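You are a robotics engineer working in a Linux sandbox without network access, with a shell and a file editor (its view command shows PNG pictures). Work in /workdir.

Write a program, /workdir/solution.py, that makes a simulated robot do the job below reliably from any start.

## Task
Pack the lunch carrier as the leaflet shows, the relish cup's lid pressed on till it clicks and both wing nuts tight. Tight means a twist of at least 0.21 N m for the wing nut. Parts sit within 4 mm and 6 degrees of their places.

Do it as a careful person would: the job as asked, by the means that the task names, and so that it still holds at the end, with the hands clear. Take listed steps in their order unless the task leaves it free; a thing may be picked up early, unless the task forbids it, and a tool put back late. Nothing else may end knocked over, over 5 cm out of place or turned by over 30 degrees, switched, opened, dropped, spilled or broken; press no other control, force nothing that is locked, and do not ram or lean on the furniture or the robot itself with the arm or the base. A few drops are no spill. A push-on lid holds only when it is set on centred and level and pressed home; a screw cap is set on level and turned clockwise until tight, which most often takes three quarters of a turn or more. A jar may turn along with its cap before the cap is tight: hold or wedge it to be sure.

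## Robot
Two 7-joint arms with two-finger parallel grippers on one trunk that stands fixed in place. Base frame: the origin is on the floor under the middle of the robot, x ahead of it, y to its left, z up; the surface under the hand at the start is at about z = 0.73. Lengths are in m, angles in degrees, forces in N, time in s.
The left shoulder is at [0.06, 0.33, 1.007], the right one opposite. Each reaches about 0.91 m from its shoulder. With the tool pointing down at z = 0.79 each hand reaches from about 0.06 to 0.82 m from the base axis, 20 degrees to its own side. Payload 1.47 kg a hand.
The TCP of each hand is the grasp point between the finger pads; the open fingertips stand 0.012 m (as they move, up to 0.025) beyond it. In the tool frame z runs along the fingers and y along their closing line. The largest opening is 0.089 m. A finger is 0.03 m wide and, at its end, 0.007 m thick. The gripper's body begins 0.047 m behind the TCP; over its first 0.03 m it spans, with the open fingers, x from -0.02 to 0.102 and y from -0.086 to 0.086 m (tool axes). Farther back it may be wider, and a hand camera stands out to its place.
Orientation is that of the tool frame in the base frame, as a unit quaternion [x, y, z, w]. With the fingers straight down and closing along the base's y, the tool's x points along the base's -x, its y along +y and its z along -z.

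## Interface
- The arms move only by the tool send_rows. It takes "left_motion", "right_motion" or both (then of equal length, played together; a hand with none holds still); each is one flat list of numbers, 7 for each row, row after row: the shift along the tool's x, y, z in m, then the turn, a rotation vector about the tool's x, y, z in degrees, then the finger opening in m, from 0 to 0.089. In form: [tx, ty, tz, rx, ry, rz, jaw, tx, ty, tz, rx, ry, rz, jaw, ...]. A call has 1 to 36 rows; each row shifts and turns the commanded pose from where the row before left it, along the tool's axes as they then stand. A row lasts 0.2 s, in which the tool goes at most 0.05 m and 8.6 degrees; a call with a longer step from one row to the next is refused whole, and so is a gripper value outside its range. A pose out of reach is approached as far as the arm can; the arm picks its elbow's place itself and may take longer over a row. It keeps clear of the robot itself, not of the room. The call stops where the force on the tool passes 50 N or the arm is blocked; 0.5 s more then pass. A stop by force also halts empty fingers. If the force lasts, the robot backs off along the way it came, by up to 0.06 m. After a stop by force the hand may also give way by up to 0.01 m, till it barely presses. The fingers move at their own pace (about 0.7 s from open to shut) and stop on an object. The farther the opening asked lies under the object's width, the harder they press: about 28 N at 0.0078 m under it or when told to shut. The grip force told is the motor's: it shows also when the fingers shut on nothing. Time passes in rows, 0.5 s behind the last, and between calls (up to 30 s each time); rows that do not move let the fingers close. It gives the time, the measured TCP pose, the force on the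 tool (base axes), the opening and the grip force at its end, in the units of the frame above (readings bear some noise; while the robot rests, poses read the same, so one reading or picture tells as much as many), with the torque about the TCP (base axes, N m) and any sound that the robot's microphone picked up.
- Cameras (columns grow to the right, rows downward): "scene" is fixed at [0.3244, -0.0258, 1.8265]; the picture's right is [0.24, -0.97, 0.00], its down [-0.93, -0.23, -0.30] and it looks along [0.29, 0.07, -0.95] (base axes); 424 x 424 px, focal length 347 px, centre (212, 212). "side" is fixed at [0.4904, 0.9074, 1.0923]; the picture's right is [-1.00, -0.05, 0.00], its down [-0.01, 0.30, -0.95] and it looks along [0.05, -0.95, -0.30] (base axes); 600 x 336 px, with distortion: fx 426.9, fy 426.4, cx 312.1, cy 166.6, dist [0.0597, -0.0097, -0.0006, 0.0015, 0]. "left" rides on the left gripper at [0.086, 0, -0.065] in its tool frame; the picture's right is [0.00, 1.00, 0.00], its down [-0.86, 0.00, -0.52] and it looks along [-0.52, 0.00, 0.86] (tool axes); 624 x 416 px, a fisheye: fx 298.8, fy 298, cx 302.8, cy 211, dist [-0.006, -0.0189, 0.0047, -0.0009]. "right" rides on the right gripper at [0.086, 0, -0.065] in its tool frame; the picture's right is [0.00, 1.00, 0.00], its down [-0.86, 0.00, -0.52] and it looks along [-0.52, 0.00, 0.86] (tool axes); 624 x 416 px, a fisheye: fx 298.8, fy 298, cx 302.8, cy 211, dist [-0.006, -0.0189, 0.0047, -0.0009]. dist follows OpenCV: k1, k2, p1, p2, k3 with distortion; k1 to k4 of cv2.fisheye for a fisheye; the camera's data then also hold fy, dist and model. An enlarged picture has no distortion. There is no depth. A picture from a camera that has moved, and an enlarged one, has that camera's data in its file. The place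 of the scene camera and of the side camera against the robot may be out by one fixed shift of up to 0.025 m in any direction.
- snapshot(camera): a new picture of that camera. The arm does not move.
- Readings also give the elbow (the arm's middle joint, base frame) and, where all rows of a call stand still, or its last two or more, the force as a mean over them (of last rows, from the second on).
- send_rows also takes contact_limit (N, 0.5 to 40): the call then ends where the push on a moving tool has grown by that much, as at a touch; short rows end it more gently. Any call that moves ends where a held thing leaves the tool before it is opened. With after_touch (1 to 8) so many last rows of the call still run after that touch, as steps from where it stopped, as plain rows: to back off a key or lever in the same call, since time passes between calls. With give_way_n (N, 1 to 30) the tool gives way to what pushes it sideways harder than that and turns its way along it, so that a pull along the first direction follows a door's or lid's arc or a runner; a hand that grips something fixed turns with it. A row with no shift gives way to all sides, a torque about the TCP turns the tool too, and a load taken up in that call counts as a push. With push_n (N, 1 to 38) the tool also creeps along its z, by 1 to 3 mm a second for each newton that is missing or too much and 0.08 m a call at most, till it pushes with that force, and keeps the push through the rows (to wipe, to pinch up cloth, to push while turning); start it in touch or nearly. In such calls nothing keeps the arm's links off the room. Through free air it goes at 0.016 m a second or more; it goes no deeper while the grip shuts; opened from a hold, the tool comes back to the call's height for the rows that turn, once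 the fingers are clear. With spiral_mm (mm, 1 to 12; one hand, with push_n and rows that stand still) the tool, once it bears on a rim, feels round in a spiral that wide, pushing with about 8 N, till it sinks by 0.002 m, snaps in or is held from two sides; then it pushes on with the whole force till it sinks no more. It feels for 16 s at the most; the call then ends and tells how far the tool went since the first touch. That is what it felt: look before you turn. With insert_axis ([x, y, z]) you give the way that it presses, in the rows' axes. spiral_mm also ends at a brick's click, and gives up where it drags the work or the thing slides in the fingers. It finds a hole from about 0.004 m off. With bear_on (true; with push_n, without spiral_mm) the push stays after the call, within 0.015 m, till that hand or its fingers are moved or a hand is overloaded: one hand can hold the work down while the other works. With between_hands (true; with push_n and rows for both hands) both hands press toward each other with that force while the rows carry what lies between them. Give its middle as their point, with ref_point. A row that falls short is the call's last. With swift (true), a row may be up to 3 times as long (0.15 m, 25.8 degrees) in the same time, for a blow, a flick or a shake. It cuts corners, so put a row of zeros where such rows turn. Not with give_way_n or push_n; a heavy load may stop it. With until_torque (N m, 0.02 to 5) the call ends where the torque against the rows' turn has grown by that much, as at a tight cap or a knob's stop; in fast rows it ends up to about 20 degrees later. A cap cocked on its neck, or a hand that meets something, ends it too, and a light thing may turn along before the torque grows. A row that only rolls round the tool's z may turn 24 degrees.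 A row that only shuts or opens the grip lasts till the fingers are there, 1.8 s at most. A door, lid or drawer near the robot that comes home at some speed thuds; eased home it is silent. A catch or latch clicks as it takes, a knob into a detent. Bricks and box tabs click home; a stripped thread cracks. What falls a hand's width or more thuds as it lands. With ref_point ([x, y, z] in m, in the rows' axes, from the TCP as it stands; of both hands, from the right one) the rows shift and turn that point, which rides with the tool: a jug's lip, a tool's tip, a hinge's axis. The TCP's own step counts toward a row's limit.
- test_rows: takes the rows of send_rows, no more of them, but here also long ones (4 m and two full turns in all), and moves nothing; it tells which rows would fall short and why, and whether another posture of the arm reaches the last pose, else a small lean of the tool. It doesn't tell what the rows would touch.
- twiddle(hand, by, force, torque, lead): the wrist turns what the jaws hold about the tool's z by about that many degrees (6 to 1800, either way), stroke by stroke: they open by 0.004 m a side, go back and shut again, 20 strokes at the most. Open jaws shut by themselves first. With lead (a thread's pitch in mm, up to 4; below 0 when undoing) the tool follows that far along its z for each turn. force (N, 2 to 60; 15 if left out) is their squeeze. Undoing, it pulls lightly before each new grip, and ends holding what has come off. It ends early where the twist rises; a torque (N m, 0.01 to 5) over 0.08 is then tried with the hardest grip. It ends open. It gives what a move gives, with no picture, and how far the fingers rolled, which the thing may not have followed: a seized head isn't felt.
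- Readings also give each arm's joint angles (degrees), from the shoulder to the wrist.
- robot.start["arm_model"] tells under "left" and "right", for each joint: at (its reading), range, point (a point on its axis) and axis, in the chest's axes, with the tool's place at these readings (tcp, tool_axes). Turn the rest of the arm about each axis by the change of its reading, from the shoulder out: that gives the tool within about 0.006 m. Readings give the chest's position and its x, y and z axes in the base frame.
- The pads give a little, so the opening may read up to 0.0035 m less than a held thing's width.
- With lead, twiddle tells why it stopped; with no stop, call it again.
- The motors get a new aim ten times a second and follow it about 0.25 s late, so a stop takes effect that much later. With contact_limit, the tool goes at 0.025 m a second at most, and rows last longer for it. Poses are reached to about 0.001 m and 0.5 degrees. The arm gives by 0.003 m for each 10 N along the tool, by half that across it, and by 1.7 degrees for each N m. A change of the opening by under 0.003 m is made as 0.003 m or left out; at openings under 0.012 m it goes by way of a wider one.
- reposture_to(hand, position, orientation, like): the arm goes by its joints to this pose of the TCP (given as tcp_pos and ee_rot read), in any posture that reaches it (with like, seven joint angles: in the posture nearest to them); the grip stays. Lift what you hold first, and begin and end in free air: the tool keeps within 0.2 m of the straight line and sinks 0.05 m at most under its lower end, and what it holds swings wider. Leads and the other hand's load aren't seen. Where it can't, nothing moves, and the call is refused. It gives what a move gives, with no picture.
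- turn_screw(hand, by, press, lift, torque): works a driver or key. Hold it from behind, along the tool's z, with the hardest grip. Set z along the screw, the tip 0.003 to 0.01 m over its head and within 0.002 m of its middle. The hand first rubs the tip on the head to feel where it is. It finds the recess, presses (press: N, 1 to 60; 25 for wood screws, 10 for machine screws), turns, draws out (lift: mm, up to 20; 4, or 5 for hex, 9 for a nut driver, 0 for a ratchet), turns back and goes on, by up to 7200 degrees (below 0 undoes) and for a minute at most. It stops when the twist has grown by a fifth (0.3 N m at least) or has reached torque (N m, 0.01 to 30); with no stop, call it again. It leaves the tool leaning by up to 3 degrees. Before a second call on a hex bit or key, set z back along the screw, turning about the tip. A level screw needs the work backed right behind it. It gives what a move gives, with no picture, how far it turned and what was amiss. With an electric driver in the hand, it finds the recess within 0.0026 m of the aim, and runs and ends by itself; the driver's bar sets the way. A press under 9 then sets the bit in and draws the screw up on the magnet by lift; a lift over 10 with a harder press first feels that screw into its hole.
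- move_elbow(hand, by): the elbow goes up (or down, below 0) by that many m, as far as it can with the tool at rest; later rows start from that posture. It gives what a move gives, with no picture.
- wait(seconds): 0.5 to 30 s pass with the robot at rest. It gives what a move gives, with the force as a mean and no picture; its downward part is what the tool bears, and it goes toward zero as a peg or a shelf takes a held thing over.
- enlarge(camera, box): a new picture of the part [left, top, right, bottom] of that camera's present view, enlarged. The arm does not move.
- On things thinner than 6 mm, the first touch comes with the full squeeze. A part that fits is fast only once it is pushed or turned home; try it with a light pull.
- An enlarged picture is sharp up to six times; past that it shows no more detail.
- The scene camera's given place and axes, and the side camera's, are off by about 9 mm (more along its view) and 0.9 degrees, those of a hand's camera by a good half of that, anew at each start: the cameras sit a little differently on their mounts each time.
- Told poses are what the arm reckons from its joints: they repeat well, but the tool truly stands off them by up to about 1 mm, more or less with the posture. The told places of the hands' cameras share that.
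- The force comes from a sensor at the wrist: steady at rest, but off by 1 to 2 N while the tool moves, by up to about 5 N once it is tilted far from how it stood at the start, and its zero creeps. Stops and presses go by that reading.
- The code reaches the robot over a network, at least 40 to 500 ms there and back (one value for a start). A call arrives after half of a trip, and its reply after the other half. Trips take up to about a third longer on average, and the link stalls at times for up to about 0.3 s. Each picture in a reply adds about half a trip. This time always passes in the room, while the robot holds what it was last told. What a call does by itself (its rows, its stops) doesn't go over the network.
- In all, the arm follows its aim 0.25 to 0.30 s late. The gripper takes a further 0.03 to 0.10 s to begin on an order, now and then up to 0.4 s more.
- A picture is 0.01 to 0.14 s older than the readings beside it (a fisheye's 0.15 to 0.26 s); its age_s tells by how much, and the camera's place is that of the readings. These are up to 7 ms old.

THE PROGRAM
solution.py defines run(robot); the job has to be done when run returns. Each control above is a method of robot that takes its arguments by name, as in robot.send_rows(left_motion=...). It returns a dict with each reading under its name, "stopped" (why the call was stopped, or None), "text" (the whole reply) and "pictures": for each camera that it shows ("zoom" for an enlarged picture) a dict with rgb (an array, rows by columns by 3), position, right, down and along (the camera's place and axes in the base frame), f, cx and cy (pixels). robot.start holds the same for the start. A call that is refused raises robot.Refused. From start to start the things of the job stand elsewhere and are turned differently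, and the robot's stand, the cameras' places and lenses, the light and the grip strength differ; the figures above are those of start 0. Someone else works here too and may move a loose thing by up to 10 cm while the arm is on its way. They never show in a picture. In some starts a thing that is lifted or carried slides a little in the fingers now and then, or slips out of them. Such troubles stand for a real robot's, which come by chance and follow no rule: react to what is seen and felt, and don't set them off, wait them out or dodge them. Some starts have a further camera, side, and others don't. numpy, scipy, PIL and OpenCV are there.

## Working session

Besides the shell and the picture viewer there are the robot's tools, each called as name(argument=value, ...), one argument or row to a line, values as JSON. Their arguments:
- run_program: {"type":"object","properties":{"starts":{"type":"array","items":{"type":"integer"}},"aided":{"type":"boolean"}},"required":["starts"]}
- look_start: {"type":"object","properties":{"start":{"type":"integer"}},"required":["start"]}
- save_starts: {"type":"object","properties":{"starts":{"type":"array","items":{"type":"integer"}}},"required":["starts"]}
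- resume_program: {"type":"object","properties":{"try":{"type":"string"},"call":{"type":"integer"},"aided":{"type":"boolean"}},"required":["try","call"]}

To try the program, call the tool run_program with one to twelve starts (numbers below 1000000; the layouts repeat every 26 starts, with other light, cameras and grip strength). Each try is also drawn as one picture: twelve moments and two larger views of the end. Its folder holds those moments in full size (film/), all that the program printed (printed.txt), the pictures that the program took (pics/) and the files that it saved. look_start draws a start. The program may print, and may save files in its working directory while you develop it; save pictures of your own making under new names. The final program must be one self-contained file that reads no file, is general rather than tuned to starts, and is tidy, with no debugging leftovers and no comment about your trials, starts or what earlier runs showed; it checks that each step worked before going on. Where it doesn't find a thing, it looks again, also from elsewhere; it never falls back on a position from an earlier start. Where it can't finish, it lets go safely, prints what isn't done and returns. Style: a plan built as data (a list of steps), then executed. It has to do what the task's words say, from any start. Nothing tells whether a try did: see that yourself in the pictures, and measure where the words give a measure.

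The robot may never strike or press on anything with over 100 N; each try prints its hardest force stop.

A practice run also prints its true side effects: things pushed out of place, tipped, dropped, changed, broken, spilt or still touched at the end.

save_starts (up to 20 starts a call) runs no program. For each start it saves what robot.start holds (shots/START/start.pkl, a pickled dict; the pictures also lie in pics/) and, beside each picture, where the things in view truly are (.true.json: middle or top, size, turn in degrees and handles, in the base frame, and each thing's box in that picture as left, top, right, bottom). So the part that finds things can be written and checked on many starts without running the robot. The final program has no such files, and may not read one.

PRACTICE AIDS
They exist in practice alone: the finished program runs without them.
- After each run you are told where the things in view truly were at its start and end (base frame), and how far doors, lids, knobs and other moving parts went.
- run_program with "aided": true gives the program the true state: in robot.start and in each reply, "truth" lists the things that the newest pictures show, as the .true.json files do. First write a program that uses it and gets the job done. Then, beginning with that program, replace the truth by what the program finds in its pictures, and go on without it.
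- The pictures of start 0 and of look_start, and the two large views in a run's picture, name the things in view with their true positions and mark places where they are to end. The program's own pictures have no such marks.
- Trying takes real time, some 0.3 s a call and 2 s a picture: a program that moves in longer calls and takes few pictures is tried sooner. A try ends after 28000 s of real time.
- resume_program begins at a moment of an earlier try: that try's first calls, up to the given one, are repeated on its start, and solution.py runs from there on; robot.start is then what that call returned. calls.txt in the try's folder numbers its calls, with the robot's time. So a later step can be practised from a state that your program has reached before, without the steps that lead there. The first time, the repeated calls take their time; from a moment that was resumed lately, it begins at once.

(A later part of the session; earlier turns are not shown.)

```bash
cd /workdir; grep -n "####" runs/037_start121/trace.txt | tail -8 | cut -c1-90; awk '/#### set the second wing nut/{p=1} p' runs/037_start121/trace.txt | grep -v "checkpoint\|lined\|feel True tool" | cut -c1-170 | head -90
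```

```text
157:[375 736s] #### thread the handle on the rods
178:[423 829s] #### set the first wing nut on a rod
200:[467 914s] #### spin the first wing nut down
257:[633 1245s] #### set the second wing nut on the other rod
281:[692 1365s] #### spin the second wing nut down
322:[816 1610s] #### tighten the first wing nut
351:[865 1705s] #### tighten the second wing nut
378:[914 1800s] #### tighten the first wing nut
[633 1245s] #### set the second wing nut on the other rod
[633 1245s] == second wing nut right grip [-4.  19.8 17.5] y90.0 t82.7 at [ 686.8 -333.3  735.1] y132.5 t95.0
[639 1264s] sight second wing nut [ 686.  -331.6  743.4] y133.3 t90.3 q0.86
[639 1264s] == second wing nut right grip [-4.3 20.1 20. ] y-90.0 t90.0 at [ 686.  -331.6  743.4] y133.3 t90.3
[642 1272s] sight second wing nut [ 685.1 -332.4  743.1] y133.4 t90.4 q0.84
[644 1277s] feel False tool [ 698.7 -318.2  763.4] y43.0 t174.4 F [-1.  -1.   2.8]
[645 1279s] feel False tool [ 698.5 -318.2  763.4] y43.1 t174.4 F [-1.  -1.   2.3]
[646 1280s] closed r [ 699.1 -318.2  763.9] y43.1 t174.4 lag [ 0.4  0.5 -0.5] F [-0.8 -0.6  1.6] M [ 0.09 -0.07  0.03] jaw 32.1 22.4
[649 1284s] hold vs plan [ 0.1 -0.7 -0.1 -0.7  0.2  0.1] q0.86 jaw 32.1 21.3
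[652 1300s] feel True load [447.8  98.  962.6] y28.8 t0.3 F [-0.3 -0.6  0.9]
[653 1302s] feel True load [447.8  97.9 952.2] y28.9 t0.4 F [-0.4 -0.3  1.2]
[655 1303s] rod [477.2  69.1 929.1] was [477.4  68.8 929.6] elev 47 q0.54
[656 1307s] feel True load [477.7  67.7 963.1] y28.8 t0.4 F [-0.4 -1.1  0.8]
[657 1309s] feel True load [477.6  67.6 952.3] y29.0 t0.4 F [-0.4 -0.8  1.1]
[659 1310s] rod [476.8  69.  929.3] was [477.4  68.8 929.6] elev 60 q0.89
[659 1310s] frame [550.8  67.4 729.5] y178.6 t0.0 miss 0.12
[662 1314s] hold vs plan [ 0.1 -0.6  0.1 -0.5 -0.3  0.2] q0.87 jaw 32.1 21.9
[682 1349s] feel False load [477.2  69.7 928.3] y28.4 t0.2 F [-0.7 -0.9  1.2]
[685 1352s] hold vs plan [ 0.  -0.5  0.3 -0.4 -0.3 -0. ] q0.86 jaw 32.1 21.9
[688 1359s] feel True load [476.4  69.1 924.3] y28.9 t0.4 F [-0.9 -1.   4. ]
[692 1365s] sight second wing nut [477.1  69.1 923.9] y28.8 t0.5 q0.87
[692 1365s] #### spin the second wing nut down
[698 1381s] sight second wing nut [476.9  69.3 924.8] y28.4 t0.2 q0.83
[706 1398s] rolled 180 True l [476.1  69.  958.8] y-151.9 t179.9 lag [1.7 0.5 0.3] F [ 0.1  0.7 -0.7] M [-0.08  0.08  0.02] jaw 4.1 26.0
[712 1407s] sight second wing nut [476.9  69.5 924.3] y-152.1 t0.2 q0.83
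[719 1424s] rolled 180 True l [476.8  69.3 958.4] y-152.0 t179.8 lag [ 0.9  0.1 -0.1] F [ 0.7  0.3 -0.2] M [-0.05  0.09  0.01] jaw 4.1 26.0
[724 1431s] sight second wing nut [476.6  69.5 924.1] y27.7 t0.2 q0.83
[731 1448s] rolled 180 True l [475.7  68.4 957.7] y-152.3 t179.8 lag [ 2.2 -0.1  0.7] F [-1.   0.7 -3.3] M [-0.2   0.17  0.04] jaw 4.1 26.3
[737 1459s] sight second wing nut [476.2  68.9 923.2] y-152.8 t0.3 q0.83
[744 1476s] rolled 180 True l [475.8  68.7 957.7] y-152.8 t179.9 lag [1.7 0.5 0. ] F [ 0.3  0.5 -0.3] M [-0.06  0.07  0.03] jaw 4.1 25.8
[750 1485s] sight second wing nut [475.9  69.1 922.8] y27.0 t0.5 q0.84
[757 1501s] rolled 180 True l [475.5  68.9 957.3] y-153.1 t179.9 lag [ 1.6  0.1 -0.2] F [ 0.4  1.1 -0.5] M [-0.13  0.08  0.02] jaw 4.1 26.3
[763 1510s] sight second wing nut [475.8  68.8 922.4] y-153.1 t0.3 q0.85
[771 1528s] rolled 180 True l [475.4  68.4 957. ] y-153.3 t179.9 lag [ 1.7 -0.   0.2] F [ 0.9  0.9 -0.2] M [-0.09  0.13  0.03] jaw 4.1 25.9
[776 1536s] sight second wing nut [475.9  69.1 921.5] y26.5 t0.2 q0.84
[783 1552s] rolled 180 True l [475.6  69.2 955.7] y-153.4 t180.0 lag [ 1.6  0.1 -0. ] F [ 0.8  1.  -0.1] M [-0.09  0.09 -0.01] jaw 4.1 25.8
[789 1561s] sight second wing nut [475.7  69.1 921.2] y-153.6 t0.2 q0.83
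[796 1577s] rolled 180 True l [475.8  68.9 955.6] y-153.6 t179.9 lag [ 1.   0.1 -0.1] F [ 1.5  1.1 -0.2] M [-0.07  0.11 -0.01] jaw 4.1 26.2
[802 1586s] sight second wing nut [475.5  69.1 920.6] y26.3 t0.2 q0.83
[809 1601s] stop: stopped in row 9 (left hand): the torque grew by the amount asked; the commanded pose is now the measured one
[809 1601s] rolled 180 False l [474.6  69.3 954.7] y-56.9 t179.5 lag [0. 0. 0.] F [ 1.4  1.  -0.3] M [-0.08  0.12 -0.07] jaw 4.1 25.4
[815 1610s] follow pan lid [550.3  66.6 887. ] y-139.4 t0.7 q0.60 frame [550.2  67.4 729.5] y178.6 t0.0
[816 1610s] follow handle [550.2  67.6 884.7] y-1.6 t0.8 q0.81 frame [549.7  66.8 729.5] y178.2 t0.0
[816 1610s] #### tighten the first wing nut
[816 1610s] pair left [623.7  64.5 952.7] y106.1 t180.0 holder [526.   10.1 912.3] y-6.8 t112.0
[821 1626s] sight first wing nut [623.1  64.6 917.5] y105.2 t0.5 q0.82
[826 1642s] feel False tool [524.9  10.1 914.5] y-6.5 t112.4 F [-0.6  0.2 -0.5]
[831 1648s] bearing r [524.8   9.8 914. ] y-6.4 t111.5 lag [ 1.3 -8.8 -3.5] F [-1.9 -0.7 14.9] M [ 0.21 -0.07 -0.09] jaw 0.0 22.3
[832 1648s] sight first wing nut [622.9  64.9 918.1] y105.2 t0.5 q0.83
[839 1662s] rolled 4 True l [622.8  65.5 953.3] y101.4 t179.8 lag [ 1.2 -0.2 -0.7] F [1.  0.9 1. ] M [-0.04  0.14  0.11] jaw 4.1 25.9
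[840 1663s] rolled 4 True l [622.9  65.4 953.3] y97.4 t179.7 lag [ 1.1 -0.2 -0.7] F [1.5 1.2 1.7] M [-0.14  0.13  0.12] jaw 4.1 25.7
[841 1665s] rolled 4 True l [622.9  65.4 953.3] y93.5 t179.7 lag [ 1.1 -0.3 -0.7] F [1.8 0.1 1.6] M [-0.07  0.09  0.12] jaw 4.1 26.1
[842 1666s] rolled 4 True l [622.9  65.4 953.3] y89.3 t179.8 lag [ 1.1 -0.3 -0.7] F [1.8 0.7 1.7] M [-0.1   0.02  0.14] jaw 4.1 25.2
[843 1668s] rolled 4 True l [623.   65.3 953.3] y85.4 t179.8 lag [ 1.  -0.3 -0.7] F [2.  0.4 2. ] M [-0.05  0.08  0.15] jaw 4.1 25.6
[844 1669s] rolled 4 True l [622.9  65.3 953.3] y81.4 t179.7 lag [ 0.9 -0.5 -0.7] F [1.8 0.2 1.9] M [-0.05  0.06  0.17] jaw 4.1 25.7
[845 1670s] rolled 4 True l [623.   65.2 953.3] y77.5 t179.7 lag [ 0.8 -0.4 -0.7] F [2.  0.7 2.1] M [-0.1   0.1   0.18] jaw 4.1 25.8
[846 1672s] rolled 4 True l [623.   65.2 953.3] y73.7 t179.6 lag [ 0.8 -0.5 -0.7] F [1.7 0.5 2. ] M [-0.1   0.06  0.19] jaw 4.3 25.6
[847 1674s] rolled 4 True l [623.1  65.2 953.2] y69.6 t179.9 lag [ 0.8 -0.4 -0.6] F [1.4 0.5 1.4] M [-0.06  0.09  0.21] jaw 4.3 25.4
[848 1675s] rolled 4 True l [623.1  65.1 953.2] y65.7 t179.8 lag [ 0.7 -0.4 -0.6] F [1.4 0.7 1.8] M [-0.1   0.02  0.24] jaw 4.3 25.9
[849 1676s] rolled 4 True l [623.1  65.1 953.2] y61.7 t179.8 lag [ 0.6 -0.5 -0.6] F [2.  0.9 1.7] M [-0.13  0.12  0.25] jaw 4.3 25.7
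[850 1678s] rolled 4 True l [623.1  65.  953.5] y57.7 t179.9 lag [ 0.5 -0.5 -0.9] F [2.  0.4 1.8] M [-0.15  0.15  0.31] jaw 4.3 26.0
[851 1679s] rolled 4 True l [623.1  65.  953.5] y53.8 t179.8 lag [ 0.5 -0.5 -0.9] F [ 2.4  0.  -0.3] M [-0.1   0.1   0.33] jaw 4.3 26.3
[852 1681s] rolled 4 True l [623.1  64.8 953.5] y49.8 t179.9 lag [ 0.3 -0.4 -0.9] F [1.4 0.8 0.4] M [-0.12  0.07  0.37] jaw 4.3 26.6
[853 1682s] rolled 4 True l [623.2  64.8 953.6] y46.1 t179.8 lag [ 0.3 -0.4 -1. ] F [ 2.   0.1 -0.6] M [-0.14  0.04  0.37] jaw 4.3 26.3
[854 1684s] rolled 4 True l [623.3  64.6 953.6] y41.9 t179.8 lag [ 0.2 -0.2 -1. ] F [ 2.   0.  -0.4] M [-0.17  0.14  0.44] jaw 4.3 25.8
[855 1685s] rolled 4 True l [623.3  64.5 953.6] y38.2 t179.7 lag [ 0.2 -0.1 -1. ] F [2.1 0.2 0.8] M [-0.15  0.17  0.46] jaw 4.3 26.2
[864 1705s] follow pan lid [551.4  66.2 887.1] y-139.7 t6.1 q0.60 frame [551.4  67.1 729.5] y178.2 t0.0
[865 1705s] follow handle [549.8  68.  886.3] y-2.4 t1.1 q0.84 frame [549.3  67.3 729.5] y177.4 t0.0
[865 1705s] #### tighten the second wing nut
[865 1705s] pair left [475.3  70.6 954.9] y-58.1 t180.0 holder [577.9  11.4 917.7] y-62.6 t112.0
[870 1718s] sight second wing nut [475.2  69.5 920.7] y-58.0 t0.4 q0.74
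[876 1736s] feel False tool [577.3  11.3 918.5] y-63.6 t112.1 F [0.4 1.  0. ]
[881 1742s] bearing r [577.6  11.2 917.6] y-61.1 t111.3 lag [-8.5 -1.3 -3.2] F [-1.2 -0.6 14.6] M [0.15 0.2  0.13] jaw 0.0 21.8
[882 1742s] sight second wing nut [475.2  69.4 920.7] y-58.0 t0.4 q0.73
[890 1757s] rolled 4 True l [474.8  69.8 956. ] y-61.7 t179.9 lag [-1.4  0.1 -0.6] F [ 1.   0.  -0.7] M [-0.05  0.08  0.15] jaw 4.1 25.7
[891 1758s] rolled 4 True l [474.8  69.7 956. ] y-65.6 t179.7 lag [-1.3  0.2 -0.6] F [ 1.4  0.5 -0.3] M [-0.08  0.04  0.16] jaw 4.1 25.5
[892 1760s] rolled 4 True l [474.8  69.7 956. ] y-69.4 t179.7 lag [-1.3  0.3 -0.6] F [ 1.6  0.4 -0.6] M [-0.06  0.07  0.17] jaw 4.3 26.1
[893 1761s] rolled 4 True l [474.8  69.8 956. ] y-73.6 t179.8 lag [-1.4  0.4 -0.6] F [ 1.3  0.6 -0.7] M [-0.13  0.05  0.24] jaw 4.3 26.2
[894 1763s] rolled 4 True l [474.7  69.9 956. ] y-77.2 t179.9 lag [-1.5  0.5 -0.6] F [ 1.6  0.4 -0.7] M [-0.09  0.06  0.2 ] jaw 4.3 26.1
[895 1764s] rolled 4 True l [474.8  70.  956. ] y-81.4 t179.7 lag [-1.5  0.5 -0.6] F [ 2.  -0.1 -0.5] M [0.07 0.08 0.22] jaw 4.3 26.3
[896 1766s] rolled 4 True l [474.8  69.9 956. ] y-85.4 t179.9 lag [-1.4  0.6 -0.6] F [-1.3  2.8  0.3] M [-0.17  0.06  0.24] jaw 4.3 26.1
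[897 1767s] rolled 4 True l [474.9  70.  956. ] y-89.3 t179.8 lag [-1.4  0.6 -0.6] F [-1.3  3.  -0.4] M [-0.08  0.05  0.24] jaw 4.3 25.9
[898 1769s] rolled 4 True l [474.9  70.  956. ] y-93.5 t179.8 lag [-1.4  0.7 -0.6] F [-0.9  2.6 -0.3] M [-0.03  0.09  0.26] jaw 4.3 25.4
[899 1770s] rolled 4 True l [474.9  70.  956. ] y-97.3 t179.8 lag [-1.3  0.8 -0.6] F [-0.6  3.2 -0.3] M [-0.11  0.11  0.3 ] jaw 4.3 26.3
[900 1772s] rolled 4 True l [475.   70.1 956. ] y-101.4 t179.8 lag [-1.4  0.8 -0.6] F [-0.9  3.6 -0.1] M [-0.13  0.07  0.31] jaw 4.3 26.3
[901 1773s] rolled 4 True l [475.   70.1 956. ] y-105.2 t179.8 lag [-1.3  0.9 -0.6] F [-0.6  3.5 -0.3] M [-0.17  0.11  0.35] jaw 4.3 26.4
[902 1774s] rolled 4 True l [475.1  70.2 956. ] y-108.9 t179.7 lag [-1.4  0.9 -0.6] F [-0.6  3.1 -0.4] M [-0.07  0.11  0.36] jaw 4.3 25.8
[903 1776s] rolled 4 True l [475.3  70.2 956. ] y-113.0 t179.6 lag [-1.4  0.9 -0.6] F [-0.6  3.4  0. ] M [-0.12  0.12  0.47] jaw 4.3 26.3
[904 1777s] rolled 4 True l [475.7  70.7 956. ] y-116.6 t179.7 lag [-2.   0.8 -0.6] F [-0.5  3.5 -0.3] M [-0.05  0.15  0.5 ] jaw 4.9 26.4
[913 1800s] follow pan lid [551.7  66.4 886.9] y-140.4 t5.5 q0.60 frame [551.7  67.3 729.5] y177.4 t0.0
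```

```bash
cd /workdir && ls && wc -l src/* && cat build.sh && cat src/10_geometry* src/20_gripper* src/25_parts*
```

```text
__pycache__
build.sh
dev
pics
runs
shots
solution.py
src
start0
  228 src/10_geometry.py
   37 src/20_gripper.py
  176 src/25_parts.py
  217 src/30_vision.py
  154 src/35_finding.py
  274 src/40_hand.py
  116 src/45_grips.py
  746 src/50_job.py
   64 src/60_plan.py
 2012 total
#!/bin/bash
# usage: build.sh [dev files...]  -> solution.py
cd /workdir; cat src/*.py "$@" > solution.py; python -m py_compile solution.py && wc -l solution.py
import contextlib
import functools
import itertools
import re
from dataclasses import dataclass

import cv2
import numpy as np
from scipy.spatial.transform import Rotation

MM = 0.001
X, Y, Z = np.eye(3)


# ---------------------------------------------------------------- geometry

def unit(v):
    return np.asarray(v, float) / (np.linalg.norm(v, axis=-1, keepdims=True) + 1e-12)


def rot(axis, degrees):
    return Rotation.from_rotvec(unit(axis) * degrees, degrees=True).as_matrix()


def pose(place=(0, 0, 0), axes=np.eye(3)):
    T = np.eye(4)
    T[:3, :3], T[:3, 3] = axes, place
    return T


def turn(axis, degrees):
    return pose(axes=rot(axis, degrees))


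def inv(T):
    return pose(-T[:3, :3].T @ T[:3, 3], T[:3, :3].T)


def carry(T, points):
    return np.asarray(points, float) @ T[:3, :3].T + T[:3, 3]


def shifted(T, by):
    return pose(by) @ T


def twist(v):
    return pose(v[:3], Rotation.from_rotvec(v[3:]).as_matrix())


def untwist(T):
    return np.r_[T[:3, 3], Rotation.from_matrix(T[:3, :3]).as_rotvec()]


def gap(A, B):
    """Distance (m) and angle (degrees) between two poses."""
    v = untwist(inv(A) @ B)
    return np.linalg.norm(v[:3]), np.degrees(np.linalg.norm(v[3:]))


def angle_between(a, b):
    return np.degrees(np.arccos(np.clip(unit(a) @ unit(b), -1, 1)))


def wrap(degrees, period=360):
    return (degrees + period / 2) % period - period / 2


def yaw_of(T):
    return np.degrees(np.arctan2(T[1, 0], T[0, 0]))


def tilt_of(T):
    return np.degrees(np.arccos(np.clip(T[2, 2], -1, 1)))


def level(place, yaw):
    return pose(place, rot(Z, yaw))


def levelled(T):
    return level(T[:3, 3], yaw_of(T))


def flat(v):
    return np.array([v[0], v[1], 0.0])


def blend(A, B, share):
    v = untwist(inv(A) @ B)
    return A @ twist(v * share)


def leeway(shift, rise, tilt, yaw):
    """How far a fit may leave its guess, in mm and degrees of the thing's own axes."""
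    return np.r_[np.array([shift, shift, rise]) * MM, np.radians([tilt, tilt, yaw])] + 1e-7


def grid(*axes):
    return np.stack(np.meshgrid(*axes, indexing="ij"), -1).reshape(-1, len(axes))


def span(half, step):
    n = int(round(half / step))
    return np.arange(-n, n + 1) * step


class Convex:
    """A convex solid: the points with normals @ point <= offsets."""

    def __init__(self, normals, offsets):
        self.normals, self.offsets = normals, offsets

    def blocks(self, eye, points):
        rays = points - eye
        rates = rays @ self.normals.T + 1e-12
        cuts = (self.offsets - self.normals @ eye) / rates
        enter, leave = np.where(rates < 0, cuts, 0).max(1), np.where(rates > 0, cuts, 1).min(1)
        return (np.minimum(leave, 1) - np.maximum(enter, 0)) * np.linalg.norm(rays, axis=1) > 0.4 * MM


class Box(Convex):
    """A solid box, given by its ranges in mm."""

    def __init__(self, x, y, z):
        self.low, self.high = np.sort(np.array([x, y, z], float) * MM, axis=1).T
        super().__init__(np.vstack([np.eye(3), -np.eye(3)]), np.r_[self.high, -self.low])

    def distance(self, points):
        out = np.maximum(self.low - points, points - self.high)
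        return np.linalg.norm(np.maximum(out, 0), axis=1) + np.minimum(out.max(1), 0)

    def skin(self, step=6 * MM):
        points = grid(*[np.linspace(a, b, int((b - a) / step) + 2) for a, b in zip(self.low, self.high)])
        return points[self.distance(points) > -1e-6]


class Plate(Convex):
    """A convex polygon in the xz plane, with a thickness to both sides; given in mm."""

    def __init__(self, corners, half):
        self.corners = np.array([(x, y, z) for y in (-half, half) for x, z in corners]) * MM
        ring = self.corners[:len(corners)]
        normals = unit(np.cross(np.roll(ring, -1, 0) - ring, Y))
        normals *= np.sign(((ring - ring.mean(0)) * normals).sum(1))[:, None]
        super().__init__(np.vstack([normals, Y, -Y]), np.r_[(normals * ring).sum(1), half * MM, half * MM])

    def skin(self):
        return self.corners


class Drum:
    """A solid upright cylinder, given in mm."""

    def __init__(self, radius, z, x=0):
        self.radius, self.z, self.centre = radius * MM, np.array(z) * MM, np.array([x * MM, 0])

    def blocks(self, eye, points):
        rays = points - eye + 1e-12
        start = eye[:2] - self.centre
        a, b = (rays[:, :2] ** 2).sum(1), rays[:, :2] @ start
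        root = np.sqrt(np.maximum(b * b - a * (start @ start - self.radius ** 2), 0))
        ends = np.sort((self.z[:, None] - eye[2]) / rays[:, 2], axis=0)
        enter, leave = np.maximum((-b - root) / a, ends[0]), np.minimum((-b + root) / a, ends[1])
        return (np.minimum(leave, 1) - np.maximum(enter, 0)) * np.linalg.norm(rays, axis=1) > 0.4 * MM

    def skin(self, step=6 * MM):
        a = np.linspace(0, 2 * np.pi, int(2 * np.pi * self.radius / step) + 4, endpoint=False)
        ring = self.centre + self.radius * np.c_[np.cos(a), np.sin(a)]
        heights = np.linspace(*self.z, int(np.ptp(self.z) / step) + 2)
        return np.vstack([np.c_[ring, np.full(len(a), z)] for z in heights])


class Bowl(Drum):
    """A drum that can be seen into from above, within the inner radius and down to its floor."""

    def __init__(self, radius, z, inner, floor):
        super().__init__(radius, z)
        self.inner, self.floor = inner * MM, floor * MM

    def blocks(self, eye, points):
        mouth = eye + (points - eye) * (self.z[1] - eye[2]) / (points[:, 2:] - eye[2] + 1e-12)
        within = np.maximum(np.hypot(*mouth[:, :2].T), np.hypot(*points[:, :2].T)) < self.inner
        return super().blocks(eye, points) & ~(within & (points[:, 2] > self.floor))


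def hidden(solids, eye, points):
    out = np.zeros(len(points), bool)
    for solid in solids:
        out |= solid.blocks(eye, points)
    return out


# Outlines are arrays with a row for each point: its place, then its tangent. They are given in mm.

def arc(centre, radius, n, start=0, end=360):
    a = np.radians(start + (np.arange(n) + 0.5) * (end - start) / n)
    out = np.c_[np.cos(a), np.sin(a), 0 * a]
    return np.c_[(centre + radius * out) * MM, np.cross(Z, out)]


def line(a, b, n):
    a, b = np.array(a, float), np.array(b, float)
    return np.c_[(a + (np.arange(n)[:, None] + 0.5) / n * (b - a)) * MM, np.tile(unit(b - a), (n, 1))]


def flanks(eye, x, radius, z, n):
    """The two side lines of an upright cylinder, as seen from eye."""
    to = eye[:2] / MM - (x, 0)
    far = np.linalg.norm(to)
    if far < 1.5 * radius:
        return np.zeros((0, 6))
    angles = np.arctan2(to[1], to[0]) + np.array([-1, 1]) * np.arccos(radius / far)
    feet = [(x + radius * np.cos(a), radius * np.sin(a)) for a in angles]
    return np.vstack([line((*foot, z[0]), (*foot, z[1]), n) for foot in feet])


def near_arc(eye, radius, z, n):
    """The part of a circle round the z axis that faces the eye."""
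    far = np.hypot(*eye[:2]) / MM
    if far < 1.15 * radius:
        return np.zeros((0, 6))
    middle, half = np.degrees(np.arctan2(eye[1], eye[0])), np.degrees(np.arccos(radius / far))
    return arc((0, 0, z), radius, n, middle - half, middle + half)


def placed(T, outline):
    return np.c_[carry(T, outline[:, :3]), outline[:, 3:] @ T[:3, :3].T]


# ---------------------------------------------------------------- the gripper

WIDE_OPEN = 0.089
CAMERA_MOUNT = pose((0.0864, 0, -0.0644), rot(Y, -31.15) @ rot(Z, 90))


def fingertip(opening):
    """How far the fingertips stand beyond the TCP; the linkage draws them back as it opens."""
    return np.sqrt(0.055 ** 2 - (opening / 2 - 0.0089) ** 2) - 0.0305


def finger_solids(opening, margin=0.0):
    inner, tip, m = opening / 2 / MM, fingertip(opening) / MM, margin
    return [Box((-wide - m, wide + m), (side * (inner + near - m), side * (inner + far + m)), (back, tip - short + m))
            for side in (-1, 1)
            for wide, near, far, back, short in ((15.8, 0, 7, tip - 40, 0), (8, 0, 14, tip - 40, 10),
                                                 (17, 0, 23, -50, 37), (12, 0, 44, -85, 52))]


BODY_SOLIDS = [Box((-24, 24), (-53, 53), (-75, -46)), Box((-31, 31), (-53, 53), (-115, -75)),
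               Box((-42, 42), (-53, 53), (-200, -115)), Box((-59, -30), (-20, 20), (-125, -76))]
CAMERA_SOLIDS = [Box((70, 112), (-20, 20), (-100, -52)), Box((30, 80), (-12, 12), (-135, -80))]


def finger_outline(opening):
    """The edges of the fingers that the hand's own camera sees against the background."""
    tip, parts = fingertip(opening) / MM - 0.2, []
    for side in (-1, 1):
        def at(x, out, back):
            return x, side * (opening / 2 / MM + out), tip - back

        parts += [line(at(-14.6, 0.05, 3), at(-14.6, 0.05, 33), 16), line(at(15.8, 3, 1), at(15.8, 5.2, 1), 4),
                  line(at(15.8, 7.06, 3), at(15.8, 7.06, 10), 6), line(at(-11, 0.05, 0), at(11, 0.05, 0), 10),
                  line(at(7.6, 14.1, 16), at(7.6, 14.1, 35), 12), line(at(7.6, 11.5, 9.87), at(7.6, 13.5, 9.87), 4)]
    return np.vstack(parts)


# ---------------------------------------------------------------- the parts (own axes: z up from the foot, in mm)

SIDES = (-1, 1)
ROD_X, ROD_TOP = 74, 200


def toppled(height, radius):
    """How a round part rests upside down, and how on its side."""
    return [[pose(height * MM * Z, rot(X, 180))], [pose(np.array([0, height / 2, radius]) * MM, rot(X, 90))]]


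class Shape:
    """What a part looks like. plan is a flat outline by which it is searched for, period its symmetry in degrees
    (0 if it is round), patch some points of its own colour and grain (mm) the size of its details. fallen holds
    groups of like poses in which it can rest on a level top other than upright."""

    period, colour, solids, grain, fallen = 180, None, [], 2.0, []
    marks = patch = np.zeros((1, 3))

    @property
    def leeway(self):
        return leeway(4, 4, 3, 4 if self.period else 0)

    def paint(self, eye):
        """Some points on the side that faces the eye, and their colour."""
        return self.patch, self.colour

    def outline(self, eye):
        edges = self.edges(eye)
        return edges[~hidden(self.solids, eye, edges[:, :3])]

    def skin(self):
        return np.vstack([solid.skin() for solid in self.solids])


class Rod(Shape):
    """The threaded end of a rod, with its axes at the tip."""

    name, period, grain, leeway = "rod", 0, 0.3, leeway(1, 1, 0, 0)
    profile = [(2, 0), (2.45, -1)] + [ring for k in range(1, 7) for ring in ((3.02, -k - 0.5), (2.55, -k - 1))]

    def edges(self, eye):
        front = np.degrees(np.arctan2(eye[1], eye[0]))
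        if angle_between(eye, Z) < 60:
            return np.vstack([arc((0, 0, 0), 2, 20), arc((0, 0, -1.8), 3.03, 12, front + 100, front + 260),
                              flanks(eye, 0, 3.03, (-13, -3), 7), flanks(eye, 0, 3, (-40, -17), 4),
                              near_arc(eye, 3, -13.8, 6)])
        across = rot(Z, front) @ Y
        teeth = [line(s * r * across + z * Z, s * r2 * across + z2 * Z, 5 if z == 0 else 1)
                 for s in SIDES for (r, z), (r2, z2) in zip(self.profile, self.profile[1:])]
        top = front if eye[2] < 0 else front + 180
        return np.vstack(teeth + [arc((0, 0, 0), 2, 14, top - 70, top + 70)]
                         + [arc((0, 0, z), r, 3, front - 60, front + 60) for r, z in self.profile[2::2]])


class Frame(Shape):
    name, leeway = "frame", leeway(4, 1, 0, 4)
    plan = np.vstack([arc((0, 0, 3), 60, 20, a, a + 140) for a in (20, 200)]
                     + [line((s * 62, t * 13, 3), (s * 85, t * 13, 3), 6) for s in SIDES for t in SIDES]
                     + [line((s * 86, -11, 3), (s * 86, 11, 3), 6) for s in SIDES])
    solids = ([Drum(59.5, (0, 2.5)), Box((-85.5, 85.5), (-12.5, 12.5), (0, 2.5))]
              + [Drum(2.7, (0, ROD_TOP), s * ROD_X) for s in SIDES])

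    def edges(self, eye):
        return np.vstack([self.plan] + [flanks(eye, s * ROD_X, 3, (15, ROD_TOP - 2), 10) for s in SIDES])


class Pan(Shape):
    marks = grid([-ROD_X, ROD_X], [0], [28]) * MM
    plan = np.vstack([arc((0, 0, 41), 56.1, 44), arc((0, 0, 41), 52.1, 44)]
                     + [arc((s * ROD_X, 0, 34), 4.12, 12) for s in SIDES]
                     + [arc((s * ROD_X, 0, 34), 10.97, 16, 90 * (1 - s) - 115, 90 * (1 - s) + 115) for s in SIDES]
                     + [line((s * 58, t * 8.9, 34), (s * 66, t * 8.9, 34), 3) for s in SIDES for t in SIDES])
    patch = np.vstack([arc((s * ROD_X, 0, 34), 7.5, 12) for s in SIDES])[:, :3]
    solids = ([Bowl(55.6, (4, 40.7), 52, 6), Drum(51, (0, 4))] + [Drum(10.7, (28, 33.8), s * ROD_X) for s in SIDES]
              + [Box((s * 55, s * 70), (-8.7, 8.7), (28, 33.8)) for s in SIDES])

    def __init__(self, name, colour):
        self.name, self.colour = name, colour

    def edges(self, eye):
        return np.vstack([self.plan, flanks(eye, 0, 55.7, (8, 26), 4), near_arc(eye, 55.7, 4.4, 12)])


class Cup(Shape):
    name, period, colour, fallen = "relish cup", 0, (150, 50, 80), toppled(24, 23)
    plan = np.vstack([arc((0, 0, 24), 22.95, 32), arc((0, 0, 24), 20.4, 32)])
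    patch = arc((0, 0, 20), 9, 16)[:, :3]
    solids = [Drum(22.8, (2.2, 23.8)), Drum(20.8, (0.2, 2.2))]

    def paint(self, eye):
        return (self.patch, self.colour) if angle_between(eye, Z) < 70 else (self.patch - 16 * MM * Z, (200, 185, 165))

    def edges(self, eye):
        return np.vstack([self.plan, flanks(eye, 0, 23, (4, 22), 6), arc((0, 0, 2), 23, 34), arc((0, 0, 0), 21, 30)])


class CupLid(Shape):
    name, period, colour, fallen = "relish cup lid", 0, (210, 95, 30), toppled(12, 26.5)
    plan = arc((0, 0, 11.1), 26.45, 48)
    patch = arc((0, 0, 8), 12, 16)[:, :3]
    solids = [Drum(26.2, (0.2, 10.9))]

    def paint(self, eye):
        return self.patch, self.colour if eye[2] > 0 else (165, 85, 45)

    def edges(self, eye):
        return np.vstack([self.plan, flanks(eye, 0, 26.5, (1, 10), 4)] + [arc((0, 0, 0), r, 44) for r in (26.5, 23.2)])


class PanLid(Shape):
    name, period, colour = "pan lid", 0, (200, 190, 170)
    plan = arc((0, 0, 7.9), 55.9, 64)
    patch = arc((0, 0, 8), 38, 24)[:, :3]
    solids = [Drum(55.5, (4, 7.7)), Drum(51, (0, 4)), Drum(10.5, (8, 24)), Drum(12.2, (24, 26.8))]

    def edges(self, eye):
        return np.vstack([self.plan, arc((0, 0, 27), 12.4, 24), flanks(eye, 0, 10.7, (10, 22), 4),
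                          near_arc(eye, 10.7, 8.7, 12)])


class Handle(Shape):
    name, colour = "handle", (140, 75, 55)
    fallen = [[turn(X, droop) @ pose((0, 33 * MM, 12 * MM), rot(X, 90)) for droop in (0, 9, 18, -12)]]
    marks = grid([-ROD_X, ROD_X], [0], [31]) * MM
    plan = np.vstack([line((-84, s * 12, 35), (84, s * 12, 35), 28) for s in SIDES]
                     + [line((s * 85.9, -11, 35), (s * 85.9, 11, 35), 8) for s in SIDES]
                     + [arc((s * ROD_X, 0, 35), 4, 16) for s in SIDES])
    patch = line((-16, 0, 73), (16, 0, 73), 12)[:, :3]
    solids = ([Box((-85.7, 85.7), (-11.8, 11.8), (31, 34.8)), Box((-20.5, 20.5), (-5.5, 5.5), (66.5, 77.5)),
               Box((-32, 32), (-2.5, 2.5), (69, 75))]
              + [Box((s * 81, s * 85.7), (-11.8, 11.8), (0, 31)) for s in SIDES]
              + [Drum(2.6, (35, 70), s * 30) for s in SIDES])

    def edges(self, eye):
        to = eye / MM - (0, 0, 72)
        angles = np.arctan2(to[2], to[1]) + np.array(SIDES) * np.arccos(min(1, 7.4 / np.hypot(*to[1:])))
        wood = [line((-12, y, 72 + z), (12, y, 72 + z), 8) for y, z in 7.4 * np.c_[np.cos(angles), np.sin(angles)]]
        for s in SIDES:
            middle = np.degrees(np.arctan2(to[1], -to[2])) + 180 * (s * to[0] > 21)
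            end = pose((s * 21.4 * MM, 0, 72 * MM), rot(Y, 90))
            wood.append(placed(end, arc(0, 6.3, 14, middle - 65, middle + 65)))
        face = np.sign(to[1]) * 11.9
        side = [line((-79, face, 31), (79, face, 31), 20)] + [line((s * x, face, 2), (s * x, face, 29), 6)
                                                              for s in SIDES for x in (81.9, 85.9)]
        posts = [flanks(eye, s * 30, 2.9, (42, 62), 4) for s in SIDES]
        return np.vstack([self.plan] + wood + posts + (side if abs(unit(to)[1]) > 0.6 else []))


class Nut(Shape):
    colour, grain, leeway = (145, 105, 35), 0.9, leeway(4, 4, 5, 10)
    fallen = [[pose((0, 9.5 * MM, 7 * MM), rot(X, 90) @ rot(Z, roll)) for roll in (-17, 0, 17)]]
    wing = [(4.6, 0.3), (11, 0.3), (16, 7.1), (16, 16.3), (14.3, 18.7), (10.8, 18.7), (8.3, 17.1), (4.6, 7.6)]
    patch = grid([-13, -11, -9, 9, 11, 13], [0], [7, 10, 13]) * MM

    def __init__(self, name):
        self.name = name
        self.solids = [Drum(6.85, (0.1, 8.9))] + [Plate([(s * x * 0.99, z) for x, z in self.wing], 1.75) for s in SIDES]
        self.fixed = np.vstack(
            [arc((0, 0, z), 7, 8, a, a + 130) for z in (0, 9) for a in (25, 205)]
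            + [line((s * a[0], y, a[1]), (s * b[0], y, b[1]), n) for s in SIDES for y in (-1.88, 1.88)
               for a, b, n in zip(self.wing, self.wing[1:], (2, 5, 6, 1, 2, 1, 6))]
            + [line((s * 6.75, y, 1), (s * 6.75, y, 8), 3) for s in SIDES for y in (-1.95, 1.95)])

    def edges(self, eye):
        return np.vstack([self.fixed, flanks(eye, 0, 7, (0.5, 8.5), 4)] + [arc((0, 0, z), 3.27, 12) for z in (0, 9)])


ROD, FRAME, CUP, CUP_LID, PAN_LID, HANDLE = Rod(), Frame(), Cup(), CupLid(), PanLid(), Handle()
NUTS = [Nut("first wing nut"), Nut("second wing nut")]
BLUE, YELLOW = Pan("blue pan", (40, 60, 140)), Pan("yellow pan", (215, 165, 35))
GREEN, RED = Pan("green pan", (60, 120, 70)), Pan("red pan", (160, 40, 35))
PANS = [BLUE, YELLOW, GREEN, RED]
```

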